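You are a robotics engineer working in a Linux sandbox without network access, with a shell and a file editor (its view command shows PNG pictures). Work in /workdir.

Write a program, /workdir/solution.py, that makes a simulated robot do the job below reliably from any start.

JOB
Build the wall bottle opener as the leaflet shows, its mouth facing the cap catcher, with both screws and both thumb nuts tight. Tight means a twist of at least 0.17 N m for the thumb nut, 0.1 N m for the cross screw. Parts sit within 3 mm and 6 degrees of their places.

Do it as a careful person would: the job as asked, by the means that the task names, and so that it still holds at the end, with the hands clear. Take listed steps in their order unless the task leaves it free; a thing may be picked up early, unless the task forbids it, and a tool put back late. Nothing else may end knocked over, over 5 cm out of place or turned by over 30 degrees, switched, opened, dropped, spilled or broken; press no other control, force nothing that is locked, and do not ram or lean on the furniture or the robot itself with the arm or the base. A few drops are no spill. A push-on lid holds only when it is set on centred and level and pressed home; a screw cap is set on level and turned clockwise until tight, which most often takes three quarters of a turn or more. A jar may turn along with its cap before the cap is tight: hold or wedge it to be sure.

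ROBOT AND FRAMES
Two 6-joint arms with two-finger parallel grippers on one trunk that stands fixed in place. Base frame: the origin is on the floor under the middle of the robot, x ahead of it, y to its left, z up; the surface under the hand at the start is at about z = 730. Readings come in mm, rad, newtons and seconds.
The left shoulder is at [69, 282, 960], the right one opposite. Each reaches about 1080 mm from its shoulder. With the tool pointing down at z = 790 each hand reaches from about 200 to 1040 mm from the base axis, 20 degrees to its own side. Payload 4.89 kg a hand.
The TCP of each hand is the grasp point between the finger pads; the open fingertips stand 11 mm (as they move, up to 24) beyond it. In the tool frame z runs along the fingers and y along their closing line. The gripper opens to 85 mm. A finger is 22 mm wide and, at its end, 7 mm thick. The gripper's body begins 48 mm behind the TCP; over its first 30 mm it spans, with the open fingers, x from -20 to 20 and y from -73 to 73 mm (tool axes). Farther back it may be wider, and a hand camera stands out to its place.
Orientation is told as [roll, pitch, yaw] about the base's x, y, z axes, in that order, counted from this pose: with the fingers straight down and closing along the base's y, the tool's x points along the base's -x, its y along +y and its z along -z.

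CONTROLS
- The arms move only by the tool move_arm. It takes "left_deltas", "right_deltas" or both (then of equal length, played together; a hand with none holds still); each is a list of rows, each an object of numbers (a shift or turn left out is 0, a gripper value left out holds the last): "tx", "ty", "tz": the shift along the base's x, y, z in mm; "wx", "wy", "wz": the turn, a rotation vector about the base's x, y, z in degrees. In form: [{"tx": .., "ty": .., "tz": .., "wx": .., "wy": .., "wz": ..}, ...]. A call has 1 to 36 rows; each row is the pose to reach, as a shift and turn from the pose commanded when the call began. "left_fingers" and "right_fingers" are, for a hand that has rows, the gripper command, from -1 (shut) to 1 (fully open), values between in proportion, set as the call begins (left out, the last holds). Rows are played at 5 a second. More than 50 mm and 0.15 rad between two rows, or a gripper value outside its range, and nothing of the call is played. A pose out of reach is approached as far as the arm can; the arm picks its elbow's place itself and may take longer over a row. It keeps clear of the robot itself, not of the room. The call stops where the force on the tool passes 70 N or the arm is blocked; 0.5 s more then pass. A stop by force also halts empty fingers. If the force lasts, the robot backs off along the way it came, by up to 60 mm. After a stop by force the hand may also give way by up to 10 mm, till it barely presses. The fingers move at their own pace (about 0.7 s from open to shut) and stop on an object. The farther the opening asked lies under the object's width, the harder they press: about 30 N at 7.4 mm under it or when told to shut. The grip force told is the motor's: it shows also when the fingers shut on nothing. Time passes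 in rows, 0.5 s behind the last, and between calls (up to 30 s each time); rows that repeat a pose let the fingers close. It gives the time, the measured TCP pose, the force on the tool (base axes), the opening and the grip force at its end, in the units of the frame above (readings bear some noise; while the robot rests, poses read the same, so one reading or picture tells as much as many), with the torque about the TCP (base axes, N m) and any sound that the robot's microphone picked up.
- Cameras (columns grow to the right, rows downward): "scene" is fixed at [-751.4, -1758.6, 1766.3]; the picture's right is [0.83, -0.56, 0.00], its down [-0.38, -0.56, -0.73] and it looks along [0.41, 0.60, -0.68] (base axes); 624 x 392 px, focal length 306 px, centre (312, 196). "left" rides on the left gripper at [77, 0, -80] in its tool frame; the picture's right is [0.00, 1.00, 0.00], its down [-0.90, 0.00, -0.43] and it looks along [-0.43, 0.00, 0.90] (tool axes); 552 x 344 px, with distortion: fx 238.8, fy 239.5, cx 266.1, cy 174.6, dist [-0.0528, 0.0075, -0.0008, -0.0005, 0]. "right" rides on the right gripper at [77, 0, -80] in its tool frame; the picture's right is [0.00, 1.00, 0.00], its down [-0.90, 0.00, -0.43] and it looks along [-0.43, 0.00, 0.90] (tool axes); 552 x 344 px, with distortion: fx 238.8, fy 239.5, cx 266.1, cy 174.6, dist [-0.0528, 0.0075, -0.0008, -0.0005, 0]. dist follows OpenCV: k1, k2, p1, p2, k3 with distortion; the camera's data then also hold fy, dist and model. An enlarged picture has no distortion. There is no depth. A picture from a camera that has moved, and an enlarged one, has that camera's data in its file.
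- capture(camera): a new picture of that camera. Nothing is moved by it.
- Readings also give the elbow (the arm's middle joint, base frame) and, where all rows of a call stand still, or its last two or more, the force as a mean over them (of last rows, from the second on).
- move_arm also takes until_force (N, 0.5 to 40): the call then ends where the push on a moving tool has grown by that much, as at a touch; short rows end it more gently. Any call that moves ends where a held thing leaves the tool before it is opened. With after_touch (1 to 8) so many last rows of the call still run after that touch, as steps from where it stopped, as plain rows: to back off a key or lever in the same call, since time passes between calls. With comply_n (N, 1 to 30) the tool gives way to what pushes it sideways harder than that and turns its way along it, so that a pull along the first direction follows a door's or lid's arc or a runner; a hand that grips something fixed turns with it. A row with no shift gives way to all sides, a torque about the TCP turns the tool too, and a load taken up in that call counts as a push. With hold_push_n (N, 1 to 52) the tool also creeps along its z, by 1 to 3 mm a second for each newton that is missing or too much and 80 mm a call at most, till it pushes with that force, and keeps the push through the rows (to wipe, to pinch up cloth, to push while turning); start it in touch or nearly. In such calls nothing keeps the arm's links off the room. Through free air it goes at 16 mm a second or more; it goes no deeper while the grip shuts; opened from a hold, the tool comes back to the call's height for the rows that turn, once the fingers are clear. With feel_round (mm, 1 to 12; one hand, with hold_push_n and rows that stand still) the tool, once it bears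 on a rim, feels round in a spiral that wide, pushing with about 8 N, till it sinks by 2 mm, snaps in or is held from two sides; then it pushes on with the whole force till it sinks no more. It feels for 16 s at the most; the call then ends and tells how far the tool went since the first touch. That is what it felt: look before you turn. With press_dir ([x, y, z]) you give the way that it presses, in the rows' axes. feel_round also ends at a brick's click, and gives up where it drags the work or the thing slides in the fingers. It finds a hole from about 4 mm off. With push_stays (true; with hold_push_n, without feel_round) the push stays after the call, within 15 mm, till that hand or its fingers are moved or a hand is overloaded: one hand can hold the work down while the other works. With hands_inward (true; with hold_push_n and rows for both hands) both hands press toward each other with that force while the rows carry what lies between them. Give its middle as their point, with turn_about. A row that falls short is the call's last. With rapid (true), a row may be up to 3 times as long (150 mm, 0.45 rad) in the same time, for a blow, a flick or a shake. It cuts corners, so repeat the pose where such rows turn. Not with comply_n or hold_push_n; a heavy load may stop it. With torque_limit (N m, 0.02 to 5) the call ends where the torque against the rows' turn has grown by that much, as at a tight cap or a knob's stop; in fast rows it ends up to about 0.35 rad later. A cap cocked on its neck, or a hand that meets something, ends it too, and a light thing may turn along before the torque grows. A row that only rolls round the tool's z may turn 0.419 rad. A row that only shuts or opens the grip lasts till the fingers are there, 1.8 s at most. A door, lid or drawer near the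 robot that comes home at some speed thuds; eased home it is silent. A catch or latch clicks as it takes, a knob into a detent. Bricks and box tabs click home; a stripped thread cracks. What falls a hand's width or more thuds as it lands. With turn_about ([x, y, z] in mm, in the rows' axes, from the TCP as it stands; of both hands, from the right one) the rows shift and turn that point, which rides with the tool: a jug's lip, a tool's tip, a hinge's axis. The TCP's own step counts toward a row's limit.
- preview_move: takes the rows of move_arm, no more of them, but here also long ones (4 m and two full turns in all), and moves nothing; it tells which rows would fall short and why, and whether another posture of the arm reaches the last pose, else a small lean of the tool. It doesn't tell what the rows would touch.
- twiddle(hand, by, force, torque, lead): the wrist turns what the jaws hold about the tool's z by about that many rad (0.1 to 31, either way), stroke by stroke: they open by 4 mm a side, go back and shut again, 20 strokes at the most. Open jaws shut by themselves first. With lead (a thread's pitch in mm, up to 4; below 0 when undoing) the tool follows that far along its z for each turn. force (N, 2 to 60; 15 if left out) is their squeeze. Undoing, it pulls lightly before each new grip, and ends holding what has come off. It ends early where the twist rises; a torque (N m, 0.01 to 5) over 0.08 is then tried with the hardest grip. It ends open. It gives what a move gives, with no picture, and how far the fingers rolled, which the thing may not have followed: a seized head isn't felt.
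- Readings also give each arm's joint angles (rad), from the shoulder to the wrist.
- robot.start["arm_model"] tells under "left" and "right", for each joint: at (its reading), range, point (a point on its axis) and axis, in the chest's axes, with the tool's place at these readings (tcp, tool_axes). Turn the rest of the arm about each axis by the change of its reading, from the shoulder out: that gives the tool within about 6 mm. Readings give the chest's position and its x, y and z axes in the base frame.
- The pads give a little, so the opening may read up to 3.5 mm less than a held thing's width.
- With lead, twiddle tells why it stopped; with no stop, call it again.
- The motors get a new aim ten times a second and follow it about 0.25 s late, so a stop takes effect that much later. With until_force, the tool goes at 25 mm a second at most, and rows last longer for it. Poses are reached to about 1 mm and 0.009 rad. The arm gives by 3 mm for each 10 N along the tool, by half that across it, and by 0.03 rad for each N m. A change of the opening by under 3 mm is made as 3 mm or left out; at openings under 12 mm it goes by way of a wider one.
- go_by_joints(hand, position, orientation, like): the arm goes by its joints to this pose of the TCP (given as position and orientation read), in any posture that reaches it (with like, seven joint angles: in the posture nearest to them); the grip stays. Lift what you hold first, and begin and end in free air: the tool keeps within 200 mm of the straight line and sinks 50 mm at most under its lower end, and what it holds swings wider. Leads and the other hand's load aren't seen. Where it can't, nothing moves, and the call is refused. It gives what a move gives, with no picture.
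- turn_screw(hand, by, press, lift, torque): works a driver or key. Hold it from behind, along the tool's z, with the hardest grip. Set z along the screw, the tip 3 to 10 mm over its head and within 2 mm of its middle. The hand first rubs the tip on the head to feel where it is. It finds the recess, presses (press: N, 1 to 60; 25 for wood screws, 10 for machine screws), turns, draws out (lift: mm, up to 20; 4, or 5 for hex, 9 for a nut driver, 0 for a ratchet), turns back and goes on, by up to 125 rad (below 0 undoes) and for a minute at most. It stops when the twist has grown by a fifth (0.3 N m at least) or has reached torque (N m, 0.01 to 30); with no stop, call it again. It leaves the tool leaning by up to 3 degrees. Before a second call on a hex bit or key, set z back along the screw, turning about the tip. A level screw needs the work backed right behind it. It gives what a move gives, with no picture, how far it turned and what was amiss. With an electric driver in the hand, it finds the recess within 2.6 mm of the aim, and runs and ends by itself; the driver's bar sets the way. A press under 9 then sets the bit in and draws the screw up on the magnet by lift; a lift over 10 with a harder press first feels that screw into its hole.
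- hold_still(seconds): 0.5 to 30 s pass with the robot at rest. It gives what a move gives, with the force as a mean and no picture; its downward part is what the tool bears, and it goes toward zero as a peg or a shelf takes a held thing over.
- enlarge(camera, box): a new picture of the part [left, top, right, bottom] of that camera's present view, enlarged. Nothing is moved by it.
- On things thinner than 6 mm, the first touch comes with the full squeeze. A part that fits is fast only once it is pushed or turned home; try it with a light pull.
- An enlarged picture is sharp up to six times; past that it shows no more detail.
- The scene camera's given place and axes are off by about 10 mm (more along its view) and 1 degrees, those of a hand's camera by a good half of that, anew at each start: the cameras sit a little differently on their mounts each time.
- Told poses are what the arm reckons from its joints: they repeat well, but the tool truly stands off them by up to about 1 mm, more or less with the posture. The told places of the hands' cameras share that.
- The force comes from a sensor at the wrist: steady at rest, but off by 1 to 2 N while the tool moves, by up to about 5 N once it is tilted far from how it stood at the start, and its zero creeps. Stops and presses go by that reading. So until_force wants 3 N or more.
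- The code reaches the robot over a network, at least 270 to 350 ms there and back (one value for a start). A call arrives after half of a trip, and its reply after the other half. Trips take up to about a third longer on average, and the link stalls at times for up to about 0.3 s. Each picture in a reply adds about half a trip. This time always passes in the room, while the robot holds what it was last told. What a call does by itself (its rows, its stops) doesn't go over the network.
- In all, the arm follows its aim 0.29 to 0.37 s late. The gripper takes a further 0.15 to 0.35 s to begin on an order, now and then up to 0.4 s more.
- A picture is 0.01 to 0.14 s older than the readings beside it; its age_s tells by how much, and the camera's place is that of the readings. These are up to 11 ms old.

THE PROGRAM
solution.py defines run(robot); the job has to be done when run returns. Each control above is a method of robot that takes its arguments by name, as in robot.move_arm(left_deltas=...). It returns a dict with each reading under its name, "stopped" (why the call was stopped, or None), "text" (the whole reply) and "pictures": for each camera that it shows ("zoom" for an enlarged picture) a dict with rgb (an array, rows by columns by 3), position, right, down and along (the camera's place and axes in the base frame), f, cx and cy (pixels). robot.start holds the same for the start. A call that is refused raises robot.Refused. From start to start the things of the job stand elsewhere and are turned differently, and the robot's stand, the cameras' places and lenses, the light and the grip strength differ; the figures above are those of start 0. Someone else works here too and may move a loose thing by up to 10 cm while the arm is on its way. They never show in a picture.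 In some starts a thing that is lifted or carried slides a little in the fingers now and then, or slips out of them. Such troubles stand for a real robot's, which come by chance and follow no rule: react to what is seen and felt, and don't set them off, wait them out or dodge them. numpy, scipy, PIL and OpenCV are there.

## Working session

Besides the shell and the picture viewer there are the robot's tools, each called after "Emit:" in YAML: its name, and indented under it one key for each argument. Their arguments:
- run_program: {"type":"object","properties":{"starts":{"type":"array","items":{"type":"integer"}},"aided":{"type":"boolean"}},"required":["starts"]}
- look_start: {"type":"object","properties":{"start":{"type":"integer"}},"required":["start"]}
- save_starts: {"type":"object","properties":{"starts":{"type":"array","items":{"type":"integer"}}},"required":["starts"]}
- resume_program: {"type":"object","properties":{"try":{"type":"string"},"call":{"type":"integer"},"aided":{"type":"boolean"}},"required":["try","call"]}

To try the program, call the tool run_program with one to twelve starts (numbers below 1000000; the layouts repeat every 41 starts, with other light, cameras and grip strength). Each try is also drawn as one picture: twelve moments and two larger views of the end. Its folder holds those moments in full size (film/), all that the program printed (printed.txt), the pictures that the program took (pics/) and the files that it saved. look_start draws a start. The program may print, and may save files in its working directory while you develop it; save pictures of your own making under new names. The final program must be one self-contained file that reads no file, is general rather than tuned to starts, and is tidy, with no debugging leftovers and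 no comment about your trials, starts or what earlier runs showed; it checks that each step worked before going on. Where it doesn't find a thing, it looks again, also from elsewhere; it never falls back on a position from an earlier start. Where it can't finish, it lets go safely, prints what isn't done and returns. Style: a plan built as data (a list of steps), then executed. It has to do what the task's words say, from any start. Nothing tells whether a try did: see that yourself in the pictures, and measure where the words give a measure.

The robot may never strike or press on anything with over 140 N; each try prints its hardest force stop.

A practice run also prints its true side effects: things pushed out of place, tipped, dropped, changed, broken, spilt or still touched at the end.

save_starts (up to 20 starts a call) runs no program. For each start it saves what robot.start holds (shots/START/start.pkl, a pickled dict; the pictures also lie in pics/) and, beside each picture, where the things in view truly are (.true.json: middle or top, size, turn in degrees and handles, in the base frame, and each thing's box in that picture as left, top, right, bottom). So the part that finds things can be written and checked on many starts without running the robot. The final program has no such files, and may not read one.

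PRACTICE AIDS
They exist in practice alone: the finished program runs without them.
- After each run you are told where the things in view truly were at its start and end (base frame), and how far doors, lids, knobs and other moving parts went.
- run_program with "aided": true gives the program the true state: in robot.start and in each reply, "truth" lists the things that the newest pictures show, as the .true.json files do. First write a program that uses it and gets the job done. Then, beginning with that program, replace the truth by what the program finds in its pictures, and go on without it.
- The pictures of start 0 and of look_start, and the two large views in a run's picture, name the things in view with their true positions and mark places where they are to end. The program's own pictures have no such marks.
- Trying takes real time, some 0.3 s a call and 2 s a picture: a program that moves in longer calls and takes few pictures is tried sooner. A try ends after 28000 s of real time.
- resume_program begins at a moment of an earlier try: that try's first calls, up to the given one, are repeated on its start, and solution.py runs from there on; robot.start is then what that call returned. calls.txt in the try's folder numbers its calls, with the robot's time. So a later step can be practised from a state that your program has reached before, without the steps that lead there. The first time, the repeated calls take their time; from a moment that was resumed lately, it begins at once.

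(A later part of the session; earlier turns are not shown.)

```bash
cd /workdir && wc src/*.py && cat dev/build.sh
```

```text
   103    318   2647 src/a_core.py
   157   1003   8360 src/b_arm.py
   319   2186  16558 src/c_view.py
   290   2164  16029 src/d_parts.py
   177   1225   9393 src/e_plan.py
   119    888   7419 src/f_find.py
   524   3616  29384 src/g_bench.py
   408   2111  17537 src/h_jobs.py
    72    380   3387 src/i_run.py
  2169  13891 110714 total
#!/bin/bash
cd /workdir; cat src/*.py dev/devtools.py "$@" > solution.py; python3 -m py_compile solution.py
```

```bash
cd /workdir && cat src/a_core.py src/b_arm.py
```

```text
"""Builds the wall bottle opener: opener, screws, catcher panels, slats and thumb nuts, in the leaflet's order."""
import itertools
from collections import Counter
from contextlib import suppress
from dataclasses import dataclass, field
from functools import cached_property

import cv2
import numpy as np
from scipy import ndimage
from scipy.spatial.transform import Rotation

# ---------------------------------------------------------------------------------------------------------------------
# Poses (4 x 4 matrices, mm and degrees)
# ---------------------------------------------------------------------------------------------------------------------

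TABLE = 730.0
X, Y, Z = np.eye(3)
TOOL_DOWN = np.diag([-1.0, 1.0, -1.0])


class Setback(Exception):
    """An attempt did not work out; the step may be tried again."""


def vec(*values):
    return np.array(values, float)


def unit(v):
    return v / np.maximum(np.linalg.norm(v, axis=-1, keepdims=True), 1e-12)


def dot(a, b):
    return (a * b).sum(-1)


def wrap(angle, period=360.0):
    return (angle + period / 2) % period - period / 2


def along(heading):
    return vec(np.cos(np.radians(heading)), np.sin(np.radians(heading)), 0)


def heading_of(v):
    return np.degrees(np.arctan2(v[1], v[0]))


def angle_between(a, b):
    return np.degrees(np.arccos(np.clip(unit(a) @ unit(b), -1, 1)))


def turn(rotvec):
    return Rotation.from_rotvec(rotvec, degrees=True).as_matrix()


def rotvec_of(R):
    return Rotation.from_matrix(R).as_rotvec(degrees=True)


def swing(a, b):
    """The least rotation that takes direction a to direction b."""
    return turn(unit(np.cross(a, b)) * angle_between(a, b))


def pose(p=(0, 0, 0), R=np.eye(3)):
    T = np.eye(4)
    T[:3, :3], T[:3, 3] = R, p
    return T


def flat(x, y, z, yaw=0.0):
    return pose((x, y, z), turn(Z * yaw))


def inv(T):
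    return pose(-T[:3, :3].T @ T[:3, 3], T[:3, :3].T)


def apply(T, points):
    return np.asarray(points, float) @ T[:3, :3].T + T[:3, 3]


def shifted(T, shift):
    """A pose, or a stack of them, moved by a shift or by a stack of shifts."""
    change = np.zeros(np.shape(shift)[:-1] + (4, 4))
    change[..., :3, 3] = shift
    return T + change


def yaw_of(T):
    return heading_of(T[:3, 0])


def tool_axes(yaw=0.0, lean=0.0, toward=0.0):
    """Fingers down and turned by yaw, then leaned so that they point toward a heading."""
    return turn(-lean * along(toward + 90)) @ turn(Z * yaw) @ TOOL_DOWN


def gap(A, B):
    """The distance and the angle between two poses."""
    return np.linalg.norm(A[:3, 3] - B[:3, 3]), np.linalg.norm(rotvec_of(A[:3, :3] @ B[:3, :3].T))


# ---------------------------------------------------------------------------------------------------------------------
# Arms
# ---------------------------------------------------------------------------------------------------------------------

UPPER_ARM, FOREARM, WRIST_SIDE, WRIST_LINK, WRIST_TO_TCP = 425.0, 392.0, 134.0, 100.0, 242.0
MAX_OPENING = 85.0
CAMERA_MOUNT = pose((77, 0, -80), np.column_stack([Y, unit(vec(-0.9027, 0, -0.4303)), unit(vec(-0.4303, 0, 0.9027))]))


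def fingertip(opening):
    """How far the fingertips stand beyond the TCP."""
    return np.interp(opening, [0, 12, 25, 42, 64, 85], [24.3, 24.2, 23.5, 21.6, 17.4, 11.0])


class Hand:
    """One arm with its gripper and camera."""

    def __init__(self, robot, side):
        self.robot, self.side = robot, side
        self.sign = 1 if side == "left" else -1
        self.base = np.array(robot.start["chest position"]) + robot.start["arm_model"][side]["point"][0]
        self.lens_error, self.offset, self.table_colour = np.eye(4), np.zeros(3), None
        self.load = None
        self.read(robot.start)
        self.aim = self.pose

    def read(self, reply):
        self.reply = reply
        R = Rotation.from_euler("xyz", reply[self.side + "_orientation"]).as_matrix() @ TOOL_DOWN
        self.pose = pose(reply[self.side + "_position"] - self.offset, R)
        self.force = np.array(reply.get(self.side + "_mean force", reply[self.side + "_wrist_force"]))
        self.opening = reply[self.side + "_opening"]
        self.squeeze = reply[self.side + "_gripper_force"]
        return reply

    def wrist(self, T):
        """For tool poses: the wrist's middle, the way that the arm heads, and the link that leads to the wrist."""
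        middle = T[..., :3, 3] - WRIST_TO_TCP * T[..., :3, 2]
        x, y, _ = np.moveaxis(middle - self.base, -1, 0)
        heading = np.arctan2(y, x) + self.sign * np.arcsin(WRIST_SIDE / np.maximum(np.hypot(x, y), WRIST_SIDE))
        ahead = np.stack([np.cos(heading), np.sin(heading), 0 * heading], -1)
        return middle, ahead, unit(np.cross(T[..., :3, 2], np.cross(Z, ahead)))

    def roll(self, T):
        link = self.wrist(T)[2]
        return np.degrees(np.arctan2(-dot(T[..., :3, 1], link), -dot(T[..., :3, 0], link)))

    def heading(self, point):
        """The yaw at which the wrist is not rolled, with the fingers down at a point."""
        return heading_of(self.wrist(pose(point, TOOL_DOWN))[1])

    def reaches(self, T, spare=0.0):
        """Whether the joints allow a pose, with the hand clear of its own forearm, the trunk and the other arm."""
        middle, ahead, link = self.wrist(T)
        forearm_end = middle - WRIST_LINK * link - self.base
        stretch = np.hypot(dot(forearm_end, ahead), forearm_end[..., 2])
        bend = np.degrees(np.arctan2(link[..., 2], dot(link, ahead)))
        sideways = self.sign * dot(T[..., :3, 2], np.cross(Z, ahead))
        trunk = 290 + 0.3 * np.maximum(-self.sign * middle[..., 1] - 220, 0)
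        return ((270 + spare < stretch) & (stretch < UPPER_ARM + FOREARM - 6 - spare) & (-60 < bend) & (bend < 100)
                & (-0.95 < sideways) & (sideways < 0.77 - spare / 400) & (middle[..., 0] > trunk + spare)
                & (np.abs(self.roll(T)) < 170 - spare / 2))

    def between(self, A, B, step=45.0, angle_step=8.0):
        """Poses from A to B on a straight line; the hand rolls the way that its wrist allows."""
        lean = rotvec_of(swing(A[:3, 2], B[:3, 2]))
        twist = rotvec_of((turn(lean) @ A[:3, :3]).T @ B[:3, :3])[2]
        shift = B[:3, 3] - A[:3, 3]
        untwisted = pose(B[:3, 3], turn(lean) @ A[:3, :3])
        roll = self.roll(A) + wrap(self.roll(untwisted) - self.roll(A))
        twist -= 360 * round((self.roll(B) - (roll - twist)) / 360)
        count = max(1, int(np.ceil(max(np.linalg.norm(shift) / step, np.hypot(np.linalg.norm(lean), twist) / angle_step))))
        return [pose(A[:3, 3] + s * shift, turn(s * lean) @ A[:3, :3] @ turn(Z * s * twist))
                for s in np.arange(1, count + 1) / count]

    def play(self, poses, opening=None, pressing=False, **options):
        """One call of move_arm through these poses. A hand that falls short of them aims from where it is, unless it is
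        meant to be pressing on something."""
        rows = [dict(zip(("tx", "ty", "tz", "wx", "wy", "wz"),
                         map(float, np.r_[T[:3, 3] - self.aim[:3, 3], rotvec_of(T[:3, :3] @ self.aim[:3, :3].T)])))
                for T in poses]
        options[self.side + "_deltas"] = rows
        if opening is not None:
            options[self.side + "_fingers"] = float(np.clip(2 * opening / MAX_OPENING - 1, -1, 1))
        reply = self.read(self.robot.move_arm(**options))
        DEV.call(self, options, reply)  # DEV
        distance, angle = gap(self.pose, poses[-1])
        self.aim = self.pose if reply["stopped"] or not pressing and (distance > 1.5 or angle > 1) else poses[-1]
        if self.load and "left the tool" in (reply["stopped"] or ""):
            self.lose()
        return reply

    def lose(self):
        load, self.load = self.load, None
        load.thing.pose, load.thing.lost = self.pose @ load.held, True
        raise Setback(f"the {load.thing.kind.name} slipped out of the fingers")

    def follow(self, path, opening=None):
        """Follows poses through free air, and checks that the hand got there."""
        while path:
            count = next((i for i, T in enumerate(path[:36]) if gap(T, self.aim)[1] > 160), 36)
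            end = path[:count][-1]
            reply = self.play(path[:count], opening)
            if not reply["stopped"] and 1.5 < gap(self.pose, end)[0] < 15:
                reply = self.play(self.between(self.aim, end, 10))
            distance, angle = gap(self.pose, end)
            if reply["stopped"] or distance > 4 or angle > 3:
                DEV.short(self, path[:count])  # DEV
                raise Setback(f"the {self.side} hand fell short by {distance:.0f} mm ({reply['stopped']})")
            path, opening = path[count:], None

    def move(self, goal, opening=None, step=25.0):
        self.follow(self.between(self.aim, goal, step), opening)

    def settle(self, goal):
        """Moves to a pose close by, and aims off once if the hand misses it sideways."""
        self.move(goal)
        miss = (goal[:3, 3] - self.pose[:3, 3]) * vec(1, 1, 0)
        if np.linalg.norm(miss) > 0.65:
            self.play([shifted(self.aim, 0.7 * miss)])

    def wiggle(self, width, twist):
        """Presses down lightly and circles outward, so that the load drops into a hole close by."""
        start, k = self.pose, np.arange(26)
        shifts = [width * min(0.3 + i / 25, 1) * along(55 * i) - Z * min(0.5 + i / 10, 1.4) for i in k]
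        path = [pose(start[:3, 3] + shift, turn(Z * twist * np.sin(0.65 * i)) @ start[:3, :3]) for i, shift in zip(k, shifts)]
        self.play(path + [shifted(start, -Z * 1.4)], pressing=True)

    def feel(self, shift, force=4.0, step=4.0):
        """Moves by a shift or till it touches something, and tells whether it did."""
        return bool(self.play(self.between(self.aim, shifted(self.aim, shift), step), until_force=force)["stopped"])

    def fingers(self, opening):
        self.play([self.aim], opening, pressing=True)

    def use(self, skill, **arguments):
        reply = self.read(getattr(self.robot, skill)(hand=self.side, **arguments))
        self.aim = self.pose
        return reply

    def look(self, point=None, span=None):
        """An enlarged picture that shows a span of mm round a point, or all that the fingers leave free."""
        box = vec(106, 4, 426, 204)
        if point is not None:
            lens = self.robot.start["pictures"][self.side]
            size = vec(*lens["rgb"].shape[1::-1])
            p = apply(inv(self.pose @ CAMERA_MOUNT @ self.lens_error), point)
            half = size * np.clip(span * lens["f"] / p[2] / size[1], 1 / 6, 1) / 2
            middle = np.clip(lens["f"] * p[:2] / p[2] + (lens["cx"], lens["cy"]), half, size - half)
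            box = np.r_[middle - half, middle + half]
        reply = self.robot.enlarge(camera=self.side, box=[int(v) for v in box])
        view = View(reply["pictures"]["zoom"], self)
        self.pose = view.tool
        DEV.picture(self, reply)  # DEV
        return view
```

```bash
cd /workdir && cat src/g_bench.py
```

```text
# ---------------------------------------------------------------------------------------------------------------------
# The bench: where things are, and how the hands move over them, look at them, take them and put them down
# ---------------------------------------------------------------------------------------------------------------------

WORK_AREA = vec(380, -540), vec(1180, 540)
OVERVIEW = [(540, 380, 0), (720, 380, 0), (840, 380, 14), (820, 130, 14), (720, 130, 0), (540, 130, 0)]
MEETING = vec(580, 0, 940)


@dataclass
class Load:
    thing: Thing
    grip: Grip
    held: np.ndarray


def level(T):
    """The same pose of a turned thing, spun about its axis till its y is level."""
    axis = T[:3, 2]
    y = unit(np.cross(Z, axis)) if abs(axis[2]) < 0.9999 else unit(np.cross(axis, X))
    return pose(T[:3, 3], np.column_stack([np.cross(y, axis), y, axis]))


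def spun(kind, T, angle):
    """A pose turned about the vertical through the thing's middle."""
    middle = apply(T, kind.middle)
    return pose(middle, turn(Z * angle)) @ pose(-middle) @ T


def nearest_twin(kind, T, goal):
    """The pose that is the same as the goal for this kind and takes the least turn from a pose."""
    if kind.turned:
        return pose(goal[:3, 3], swing(T[:3, 2], goal[:3, 2]) @ T[:3, :3])
    return min((goal @ twin for twin in kind.twins), key=lambda twin: gap(twin, T)[1])


def sits_at(kind, T, goal):
    """Whether no corner of a thing is far beside, above or below where it belongs."""
    off = apply(T, kind.corners) - apply(nearest_twin(kind, T, goal), kind.corners)
    return np.linalg.norm(off[:, :2], axis=1).max() < (4.5 if kind.turned else 2.8) and np.abs(off[:, 2]).max() < 2.2


class Bench:
    def __init__(self, robot):
        self.robot = robot
        self.hands = [Hand(robot, "left"), Hand(robot, "right")]
        self.things, self.shunned, self.surveyed = [], [], False

    def all(self, kind):
        return [thing for thing in self.things if thing.kind is kind]

    @property
    def board(self):
        return self.all(BOARD)[0]

    def fitted(self, kind, place):
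        return next((t for t in self.all(kind) if t.place is not None and np.allclose(t.place[:2, 3], place[:2, 3])), None)

    def holder(self, kind):
        return next((hand for hand in self.hands if hand.load and hand.load.thing.kind is kind), None)

    def other(self, hand):
        return self.hands[hand is self.hands[0]]

    def update(self):
        """What is fitted goes with the board, and what is held with its hand."""
        for thing in self.things:
            if thing.place is not None:
                thing.pose = self.board.pose @ thing.place
        for hand in self.hands:
            if hand.load:
                hand.load.thing.pose = hand.pose @ hand.load.held

    def standing(self, *without):
        """What is known to stand on the table."""
        self.update()
        without += tuple(hand.load.thing for hand in self.hands if hand.load)
        return [thing for thing in self.things if thing not in without and not thing.lost
                and not (thing.place is not None and self.board in without)]

    def relief(self, *without):
        return Relief(self.standing(*without))

    # Moving about

    def lift_for(self, hand, poses, relief, opening, cruise=36.0):
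        """How much higher than each pose the hand and its load have to be to pass over everything that is known, and at
        a cruising height over the table."""
        poses = np.array(poses)
        spans = sorted((hand.opening, hand.opening if opening is None else opening))
        room = relief.room(hand, poses, *spans, margin=8) - 12
        lowest = poses[:, 2, 3] + 24 * poses[:, 2, 2] - 11
        if hand.load:
            points = carried(poses @ hand.load.held, hand.load.thing.kind.skin)
            room = np.minimum(room, relief.above(points, 8) - 12)
            lowest = np.minimum(lowest, points[..., 2].min(1))
        return -np.minimum(room, lowest - TABLE - cruise)

    def travel(self, hand, goal, opening=None):
        """Goes to a pose while the other hand waits aside. A pose that is not reached is shunned from then on."""
        self.park(self.other(hand))
        self.shunned.append(goal)
        self.cross(hand, goal, opening)
        self.shunned.pop()

    def park(self, hand):
        rest = pose((400, 600 * hand.sign, 1000), tool_axes())
        if gap(hand.aim, rest)[0] > 10:
            self.cross(hand, rest)

    def cross(self, hand, goal, opening=None):
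        """Goes up, across and down to a pose, if need be by way of a point nearer to the shoulder."""
        relief, start = self.relief(), hand.aim
        middle = (start[:3, 3] + goal[:3, 3]) / 2
        toward_base = unit((hand.base - middle) * vec(1, 1, 0))
        detours = [middle + toward_base * distance + Z * 40 for distance in (0, 100, 200, -100)]
        for via in [[]] + [[pose(p, tool_axes(hand.heading(p)))] for p in detours]:
            stages = [start] + via + [goal]
            line = np.array([start] + [T for a, b in zip(stages, stages[1:]) for T in hand.between(a, b, 9, 2)])
            away = np.min([np.linalg.norm(line[:, :2, 3] - end[:2, 3], axis=1) for end in (start, goal)], axis=0)
            lift = self.lift_for(hand, line, relief, opening, np.clip(away - 10, 36, 100))
            floor = ndimage.maximum_filter1d((line[:, 2, 3] + lift) * (lift > 0), 9)
            floor = np.minimum(np.maximum.accumulate(floor), np.maximum.accumulate(floor[::-1])[::-1])
            line = shifted(line, np.outer(np.maximum(floor - line[:, 2, 3], 0), Z))
            if hand.reaches(line, -3).all():
                break
        else:
            raise Setback(f"the {hand.side} hand has no way there")
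        corners = [line[0], *line[4:-1:4], line[-1]]
        across = [T for a, b in zip(corners, corners[1:]) for T in hand.between(a, b, 48, 8.2)]
        rise = hand.between(start, line[0], 20) + [line[0]] if gap(start, line[0])[0] > 1 else []
        sink = [line[-1]] * 2 + hand.between(line[-1], goal, 20) if gap(goal, line[-1])[0] > 1 else []
        if rise and opening is not None:
            hand.follow(rise)
            rise = []
        hand.follow(rise + across + sink, opening)

    # Looking

    def fit(self, thing, views, slack, reaches=(5, 3, 2, 1, 0.7), start=None, about=None, lens_slack=(0,) * 6):
        """Fits a thing to pictures, leaving out what other things hide. The slack counts about the base's axes through
        the thing's middle, unless a frame is given."""
        self.update()
        start = thing.pose if start is None else start
        middle = apply(start, thing.kind.middle)
        near = [other for other in self.things if other is not thing and other.kind is not LEAFLET and not other.lost
                and np.linalg.norm(other.middle - middle) < other.kind.radius + thing.kind.radius + 80]
        for view in views:
            view.screens = [(T, [box]) for other in near for T, box in other.boxes]
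            view.screens += [(hand.pose, finger_boxes(hand.opening, 3)) for hand in self.hands
                             if hand.load and hand.load.thing is thing and hand is not view.hand]
        about = pose(middle) if about is None else about
        result = fit(views, thing.kind.shape, start, slack, reaches, about, lens_slack)
        DEV.fit(thing, views, start, result)  # DEV
        return result

    def align(self, views):
        """Shifts each picture's camera till the board lies right in it, so that the pictures agree on what is near it."""
        for view in views:
            seen = self.fit(self.board, [view], (1, 1, 1, 0.1, 0.1, 0.2), (1.5, 1, 0.7, 0.5))
            if seen.support > 0.6 and seen.count > 60:
                view.frame = self.board.pose @ inv(seen.pose) @ view.frame

    def overview(self):
        """Pictures of the whole table."""
        views = []
        for hand in (hand for hand in self.hands if not hand.load):
            for x, y, lean in OVERVIEW:
                self.travel(hand, pose((x, y * hand.sign, 1060), tool_axes(0, lean)), MAX_OPENING)
                views.append(hand.look())
            if hand.table_colour is None:
                near = [views[-6], views[-5], views[-2], views[-1]]
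                hand.table_colour = np.median([view.colours[::4, ::4] for view in near], axis=(0, 1, 2))
        return views

    def vantages(self, hand, point, span, relief):
        """Tool poses from which the camera sees a point, the best first."""
        heading, found = hand.heading(point), []
        for yaw, lean, offset, extra in itertools.product(range(-135, 136, 45), (0, 15, 30, 42), (25, -20), (0, 45, 100)):
            R = tool_axes(heading + yaw, lean, heading)
            T = pose(point - R @ vec(offset, 0, 65 + 0.35 * span + extra), R)
            found.append((lean / 20 + abs(yaw) / 150 + extra / 40 + (offset < 0) / 2 + 2 * failures(T, self.shunned), T))
        poses = np.array([T for _, T in sorted(found, key=lambda pair: pair[0])])
        poses = poses[hand.reaches(poses, 5)]
        poses = poses[relief.room(hand, poses, 85, 85, margin=8) > 12]
        return sorted(poses, key=lambda T: not relief.shows(point, apply(T, CAMERA_MOUNT[:3, 3])))

    def look_at(self, point, span, thing=None):
        """Two pictures, from two sides, of a place or of a thing that is thought to be there."""
        relief = self.relief(thing)
        point = np.r_[point[:2], max(point[2], relief.at(point) + 2)]
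        for hand in sorted((hand for hand in self.hands if not hand.load), key=lambda h: np.linalg.norm(point - h.base)):
            poses = self.vantages(hand, point, span, relief)
            sights = [apply(T, CAMERA_MOUNT[:3, 3]) - point for T in poses]
            if len(poses) > 1:
                views = []
                for T in (next((T for T, s in zip(poses, sights) if angle_between(s, sights[0]) > 24), poses[-1]), poses[0]):
                    self.travel(hand, T, MAX_OPENING)
                    views.append(hand.look(point, span))
                return views
        return []

    def sightings(self, thing, views, area=WORK_AREA):
        """Rough poses at which pictures from afar seem to show a thing, the likeliest first."""
        known = self.standing(thing)
        return [guesses for guesses in Search(thing.kind, views, known).guesses(Relief(known), *area, loose=False)
                if guesses[0].fill > 0.1]

    def spot(self, thing, views):
        """Finds roughly where a thing lies in pictures of the whole table, or else counts it as lost."""
        sightings = self.sightings(thing, views)
        if sightings:
            guesses = [guess for guess in sightings[0] if guess.area >= 0.75 * sightings[0][0].area]
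            guesses = [guess for guess in guesses if guess.rest == min(other.rest for other in guesses)]
            fits = [self.fit(thing, guess.views, (8, 8, 0, 0, 0, 6), (8, 5, 3, 2, 1.5, 1), guess.pose) for guess in guesses]
            best, guess = max(zip(fits, guesses), key=lambda pair: pair[0].support + pair[1].area / guesses[0].area)
            thing.pose = guess.pose if thing.kind is SCREW else best.pose
        thing.lost = not sightings

    def whereabouts(self, thing):
        """Where a thing may be: where it was, round about there, or anywhere on the table."""
        kind, last = thing.kind, thing.middle
        if not thing.lost:
            yield thing.pose
        thing.lost, reach = True, 200 + kind.radius
        views = self.look_at(np.r_[last[:2], TABLE], 300 + kind.radius)
        yield from (guesses[0].pose for guesses in self.sightings(thing, views, (last[:2] - reach, last[:2] + reach))[:3])
        yield from (guesses[0].pose for guesses in self.sightings(thing, self.overview())[:6])

    def inspect(self, thing, hints=()):
        """Finds just how a loose thing lies. Hints are further poses in which it may be."""
        tried = []
        for T in self.whereabouts(thing):
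            middle = apply(T, thing.kind.middle)
            if sum(np.linalg.norm(middle - p) < 8 for p in tried) < 2:
                tried.append(middle)
                if self.recognise(thing, T, hints):
                    return
        raise Setback(f"the {thing.kind.name} is not to be found")

    def recognise(self, thing, rough, hints):
        """Looks closely at a thing that is thought to lie at a rough pose, and tells whether it is there."""
        kind, middle = thing.kind, apply(rough, thing.kind.middle)
        views = self.look_at(middle, 2 * kind.radius + 40, thing)
        if not views:
            return False
        known = self.standing(thing)
        for other in known:
            if other.place is None and np.linalg.norm(other.middle - middle) < other.kind.radius + kind.radius + 25:
                seen = self.fit(other, views, (1.5, 1.5, 0, 0, 0, 1), (3, 2, 1, 0.7))
                other.pose = seen.pose if seen.support > 0.5 and seen.count > 30 else other.pose
        search, reach = Search(kind, views, self.standing(thing)), kind.radius + 15
        guesses = sum(search.guesses(Relief(known), middle[:2] - reach, middle[:2] + reach, loose=kind is not BOARD)[:2], [])
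        most = max([guess.area for guess in guesses] + [1])
        guesses = [guess for guess in guesses if guess.area > 0.6 * most]
        starts = [(T, True) for T in (rough, *hints) if np.linalg.norm(apply(T, kind.middle) - middle) < reach]
        for resting, count in ((True, 9), (False, 3)):
            starts += [(guess.pose, resting) for guess in guesses if (guess.rest is not None) == resting][:count]
        reaches = np.clip(kind.radius / 5, 2.5, 6) * vec(1, 0.7, 0.45, 0.3, 0.2) + 0.15

        def judge(start, resting):
            seen = self.fit(thing, views, (4, 4, 0.5, 0, 0, 15) if resting else (4, 4, 4, 10, 10, 15), reaches, start)
            T = shifted(seen.pose, Z * resting * (start[2, 3] - seen.pose[2, 3]))
            area, fill = search.cover(T, views)
            sunk = T[2, 3] + kind.lowest(T[:3, :3]) < TABLE - 2.5
            return seen.support + 0.5 * min(area / most, 1.2) + 0.07 * resting - sunk, seen.support, fill, T, resting

        found = [judge(*start) for start in starts]
        *_, T, resting = max(found, key=lambda entry: entry[0])
        found.append(judge(spun(kind, T, 180), resting))
        _, support, fill, T, _ = max(found, key=lambda entry: entry[0])
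        DEV.recognised(self, thing, views, found, starts)  # DEV
        if support < 0.35 or fill < 0.1:
            return False
        thing.pose, thing.lost = level(T) if kind.turned else T, False
        return True

    def calibrate(self, hand, first):
        """Finds how the camera sits on its hand, from pictures of the board from several sides, and how far the hand
        stands off from the table's height or from where the first hand has seen the board."""
        board = self.board
        middle = board.middle * vec(1, 1, 0) + Z * (TABLE + 150)
        while not hand.reaches(pose(middle + Z * 90, tool_axes(hand.heading(middle))), 10):
            middle += 10 * unit((hand.base - middle) * vec(1, 1, 0))
        heading, views, results = hand.heading(middle), [], []
        for lift, yaw, lean in ((90, 0, 0), (0, -110, 0), (0, 0, 22), (0, 110, 0)):
            T = pose(middle + Z * lift - 2 * lean * along(heading), tool_axes(heading + yaw, lean, heading))
            self.travel(hand, T, MAX_OPENING)
            views.append(hand.look(apply(board.pose, Z * BOARD_TOP), 270))
        for shift in (0 * Z, 10 * Z, -10 * Z, 6 * X, -6 * X, 6 * Y, -6 * Y):
            for yaw in (0, 180) if first else (0,):
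                for view in views:
                    view.frame = view.tool @ CAMERA_MOUNT @ pose(shift)
                seen = self.fit(board, views, (6, 6, 1.5, 0, 0, 5), (10, 8, 6, 4, 3, 2, 2, 1.5, 1, 0.7, 0.7),
                                board.pose @ flat(0, 0, 0, yaw), lens_slack=(6, 6, 9, 0.7, 0.7, 0.7))
                results.append((seen.support, seen.pose, inv(views[0].tool @ CAMERA_MOUNT) @ views[0].frame))
            support, T, lens_error = max(results, key=lambda result: result[0])
            if support > 0.88:
                break
        offset = Z * (T[2, 3] - TABLE) if first else T[:3, 3] - board.pose[:3, 3]
        DEV.log("lens", hand.side, support, len(results), lens_error[:3, 3], rotvec_of(lens_error[:3, :3]), offset)  # DEV
        if support < 0.6 or np.linalg.norm(offset) > 6:
            raise Setback("the board is not where it was seen")
        hand.lens_error, hand.offset = lens_error, hand.offset + offset
        hand.pose, hand.aim, board.pose = shifted(hand.pose, -offset), shifted(hand.aim, -offset), shifted(T, -offset)

    # Taking and putting down

    def free_spots(self, kind, count=2):
        """Places on the table that both hands reach and that have the most room round them."""
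        room = cv2.distanceTransform((self.relief().heights <= TABLE).astype(np.uint8), cv2.DIST_L2, 3)
        spots = [(room[tuple((vec(x, y) - MAP_CORNER).astype(int))], vec(x, y))
                 for x in range(500, 801, 20) for y in range(-340, 341, 20)]
        chosen = []
        for _, p in sorted(spots, key=lambda s: 0.1 * np.linalg.norm(s[1] - (600, 0)) - min(s[0], kind.radius + 100)):
            if len(chosen) < count and all(np.linalg.norm(p - q) > 160 for q in chosen):
                chosen.append(p)
        return chosen

    def stops(self, kind):
        """Poses in which a thing can be let go on the table, each with the pose in which it then lies."""
        stops = []
        for spot in self.free_spots(kind):
            for tilt, rest in [(rest, rest) for rest in kind.rests] + [(tilt, kind.rests[0]) for tilt in kind.topples]:
                for heading in [0] if kind.spins(tilt) else range(0, 360, 45):
                    T = kind.lying(turn(Z * heading) @ turn(tilt), *spot)
                    stops.append((T, T if tilt is rest else kind.lying(turn(Z * heading) @ turn(rest), *spot)))
        relief = self.relief()
        return [stop for stop in stops if relief.at(apply(stop[0], kind.skin), 8).max() <= TABLE] or stops

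    def take(self, hand, thing, grip, tool):
        """Picks a thing up with the tool at this pose, after a last look at it from just above."""
        kind, relief, way = thing.kind, self.relief(thing), way_in(tool)
        heights = np.arange(25, 200, 3)
        height = heights[np.argmax(self.lift_for(hand, shifted(tool, -np.outer(heights, way)), self.relief(), MAX_OPENING) <= 0)]
        self.shunned.append(tool)
        self.travel(hand, shifted(tool, -way * height), MAX_OPENING)
        seen = self.fit(thing, [hand.look(thing.middle, 2 * kind.radius + 16)], (3, 3, 0.2, 0, 0, 5), (4, 2.5, 1.5, 1, 0.6))
        DEV.seen("last look", thing, seen)  # DEV
        if seen.count > 15 and seen.support < 0.3 or np.linalg.norm(apply(seen.pose, kind.middle) - thing.middle) > 5:
            raise Setback(f"the {kind.name} is not where it was seen")
        change = shifted(seen.pose, Z * (thing.pose[2, 3] - seen.pose[2, 3])) @ inv(thing.pose)
        thing.pose, tool = change @ thing.pose, change @ tool
        opening = next((grip.width + spare for spare in (14, 10)
                        if relief.room(hand, tool[None], grip.width, grip.width + spare, margin=3)[0] > 0), grip.width + 6)
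        hand.follow([shifted(tool, -way * height)] * 4, opening)
        hand.settle(shifted(tool, -way * (height - 10)))
        if hand.feel(way * (way @ (tool[:3, 3] - hand.pose[:3, 3])), force=5, step=5):
            if way @ (tool[:3, 3] - hand.pose[:3, 3]) > 3:
                raise Setback(f"the fingers met something above the {kind.name}")
            hand.move(shifted(hand.aim, -way))
        self.grasp(hand, thing, grip)
        self.shunned.pop()
        thing.home = thing.pose if thing.home is None else thing.home
        hand.move(shifted(hand.aim, Z * 25), step=10)
        self.check_load(hand)

    def grasp(self, hand, thing, grip):
        """Shuts the fingers, which centre the thing between them."""
        before = hand.opening
        hand.fingers(0)
        DEV.log("grasp", thing.kind.name, hand.side, "opening", hand.opening, "of", grip.width, "force", hand.force)  # DEV
        if abs(hand.opening + 0.5 - grip.width) > min(3.2, grip.width / 3):
            hand.fingers(before)
            raise Setback(f"the fingers missed the {thing.kind.name}")
        held = inv(hand.pose) @ thing.pose
        ideal = min((inv(twin @ grip.tool) for twin in thing.kind.twins), key=lambda T: gap(T, held)[1])
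        pinched = apply(inv(ideal), vec(0, 0, fingertip(grip.width) - 6))
        R = swing(held[:3, :3] @ ideal[1, :3], Y) @ held[:3, :3]
        hand.load = Load(thing, grip, pose(apply(held, pinched) * vec(1, 0, 1) - R @ pinched, R))
        thing.place = None

    def check_load(self, hand):
        """Makes sure that the hand still has its load, and finds how it sits in the fingers, where it may have slid."""
        load = hand.load
        kind = load.thing.kind
        if hand.opening < 2:
            hand.lose()
        if hand.opening < load.grip.width - 4.5:
            raise Setback(f"the {kind.name} has twisted in the fingers")
        self.update()
        views = [hand.look(load.thing.middle, 2 * kind.radius + 10)]
        if kind is DRIVER and load.grip in DRIVER_BUTT:
            views.append(hand.look(load.thing.pose[:3, 3] + 15 * load.thing.pose[:3, 2], 60))
        pads = hand.pose @ pose(Z * (fingertip(load.grip.width) - 6))
        seen = self.fit(load.thing, views, (0.5, 0.5, 0.3, 0.5, 1, 0.5), (1, 0.7, 0.5, 0.5), about=pads)
        slides = [(0, 0, 0, 0)] + [(*(2 * along(a)), angle) for a in (0, 90, 180, 270) for angle in (-8, 8)]
        for x, z, _, angle in slides + [(0, 0, 0, angle) for angle in (-18, 18, -30, 30)]:
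            start = pads @ pose((x, 0, z), turn(Y * angle)) @ inv(pads) @ load.thing.pose
            other = self.fit(load.thing, views, (2, 0.5, 2, 0.7, 4, 0.7), (3, 2, 1.5, 1, 0.6, 0.5), start, pads)
            seen = other if other.support > seen.support + (0.15 if angle else 0.08) and other.count > 0.7 * seen.count else seen
            if seen.support > 0.55:
                break
        before = load.held  # DEV
        load.held = inv(hand.pose) @ seen.pose
        DEV.loaded(hand, seen, before)  # DEV
        self.update()

    def face(self, hand, poses, hardness=1.0):
        """Chooses the pose to which the load is best brought in its present grip, and the way round; None if there is none."""
        load, relief = hand.load, self.relief()
        grip = Grip(inv(load.held), load.grip.width, 0, True)
        options = [(*holds(relief, hand, T, load.thing.kind, [grip], hardness, leeway=2), T) for T in poses]
        costs, tools, T = min(options, key=lambda option: option[0][0])
        if np.isinf(costs[0]):
            return None
        load.held = inv(tools[0]) @ T
        return T

    def let_go(self, hand, spare=8.0):
        load, hand.load = hand.load, None
        load.thing.pose = hand.pose @ load.held
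        hand.fingers(load.grip.width + spare)
        hand.move(shifted(hand.aim, -35 * way_in(hand.aim)), step=12)

    def lay(self, hand, wanted=None):
        """Puts the load down on the table: at the pose that is wanted if it can, or else wherever it can."""
        kind = hand.load.thing.kind
        T = None if wanted is None else self.face(hand, [wanted])
        T = self.face(hand, [T for T, _ in self.stops(kind)]) if T is None else T
        if T is None:
            T = kind.lying(tool_axes(hand.heading(MEETING)) @ hand.load.held[:3, :3], *self.free_spots(kind)[0])
        self.travel(hand, shifted(T @ inv(hand.load.held), Z * 24))
        hand.feel(-Z * 29, force=3.5, step=4)
        self.let_go(hand)

    def shove(self, thing, anchors, distance, hands=None):
        """Draws a thing nearer, by one of some points on it, with the fingertips behind it."""
        reliefs = self.relief(), self.relief(thing)
        (cost, start, shift), hand = min(((rake(*reliefs, hand, thing, anchor, distance), hand) for anchor in anchors
                                          for hand in hands or self.hands), key=lambda option: option[0][0])
        if np.isinf(cost):
            raise Setback(f"there is no way to take the {thing.kind.name}")
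        DEV.log("shove", thing.kind.name, hand.side, cost, start[:3, 3], shift)  # DEV
        thing.home = thing.pose if thing.home is None else thing.home
        self.travel(hand, shifted(start, Z * 40), 0)
        if hand.feel(-Z * 40, force=4, step=5):
            hand.move(shifted(hand.aim, Z * 1.5))
        hand.feel(shift, force=14, step=5)
        thing.pose = shifted(thing.pose, (hand.pose[:3, 3] - start[:3, 3] - 5 * unit(shift)) * vec(1, 1, 0))
        hand.move(shifted(hand.aim, -4 * unit(shift)))
        hand.move(shifted(hand.aim, Z * 40), step=12)

    def fetch(self, thing, finish, goals=()):
        """Takes a thing up in a grip that suits its job, laying it down on the way if need be, and tells with which hand.
        Finish gives the job's costs for a relief. If the thing turns out to be at one of the goals, it is left there."""
        kind = thing.kind
        for _ in range(7):
            self.inspect(thing, goals)
            if any(sits_at(kind, thing.pose, goal) for goal in goals):
                return None
            relief, stops = self.relief(thing), self.stops(kind)
            leg = next_leg(relief, self.hands, thing, finish(relief), stops, self.shunned)
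            blocker = self.blocker(thing, leg is None)
            DEV.leg(thing, leg, blocker)  # DEV
            if blocker:
                self.move_aside(blocker)
            elif leg is None:
                axis = np.eye(3)[np.ptp(kind.corners, axis=0).argmax()]
                self.shove(thing, apply(thing.pose, kind.middle + np.outer((0, -0.7, 0.7), axis) * kind.radius), 40)
            else:
                self.take(leg.hand, thing, leg.grip, leg.tool)
                if leg.stop is None:
                    return leg.hand
                self.lay(leg.hand, leg.stop)
        raise Setback(f"the {kind.name} would not come into a good grip")

    def blocker(self, thing, stuck):
        """A loose part that lies on a thing or, if the hands are stuck, one that keeps them from it."""
        top = Relief([thing])
        loose = [other for other in self.standing(thing) if other.kind.grips and other.place is None]
        for other in loose:
            if other.middle[2] > top.at(other.middle) > TABLE + 1:
                return other
        for other in loose if stuck else ():
            if (np.linalg.norm(other.middle - thing.middle) < other.kind.radius + thing.kind.radius + 60 and self.can_take(other)
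                    and self.can_take(thing, other) and not self.can_take(thing)):
                return other
        return None

    def can_take(self, thing, *without):
        return np.isfinite(hold_costs(self.relief(thing, *without), self.hands, thing.pose, thing.kind)[0]).any()

    def move_aside(self, thing):
        spot = thing.kind.lying(turn(thing.kind.rests[0]), *self.free_spots(thing.kind)[0])
        self.lay(self.fetch(thing, lambda relief: hold_costs(relief, self.hands, spot, thing.kind)[0]), spot)

    def hand_over(self, giver, grips):
        """Passes a load in mid air to the other hand, in one of some grips, with the hands leaning toward each other."""
        taker, load = self.other(giver), giver.load
        thing, options = load.thing, []
        for grip, on_thing in ((grip, twin @ grip.tool) for grip in grips for twin in thing.kind.twins):
            facing = load.held @ on_thing
            down, across = unit(Z + facing[:3, 2]), unit(facing[:3, 2] - Z)
            R = np.column_stack([giver.sign * Y, -Z, -giver.sign * X]) @ np.array([across, down, np.cross(across, down)])
            giving = pose(MEETING, R)
            taking = giving @ facing
            if giver.reaches(giving) and taker.reaches(taking) and abs(facing[2, 2]) < 0.35:
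                options.append((max(abs(giver.roll(giving)), abs(taker.roll(taking))), giving, grip, on_thing))
        if not options:
            raise Setback(f"the hands cannot pass the {thing.kind.name}")
        _, giving, grip, on_thing = min(options, key=lambda option: option[0])
        self.travel(giver, giving)
        self.check_load(giver)
        back = pose(-Z * 85)
        self.cross(taker, thing.pose @ on_thing @ back, MAX_OPENING)
        try:
            taker.move(thing.pose @ on_thing @ pose(-Z * 20), step=15)
            view = taker.look(thing.middle, 1.5 * thing.kind.radius)
            seen = self.fit(thing, [view], (1.5, 1.5, 1, 0.7, 0.7, 0), (4, 3, 2, 1, 0.7), about=thing.pose @ pose(thing.kind.middle))
            DEV.seen("hand-over", thing, seen)  # DEV
            taking = (seen.pose if seen.support > 0.3 else thing.pose) @ on_thing
            taker.move(taking, grip.width + 20, step=6)
            thing.pose = taking @ inv(on_thing)
            self.grasp(taker, thing, grip)
            giver.load = None
        finally:
            idle = taker if giver.load else giver
            idle.fingers(MAX_OPENING)
            idle.move(idle.aim @ back, step=20)
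            self.park(idle)
        return taker
```

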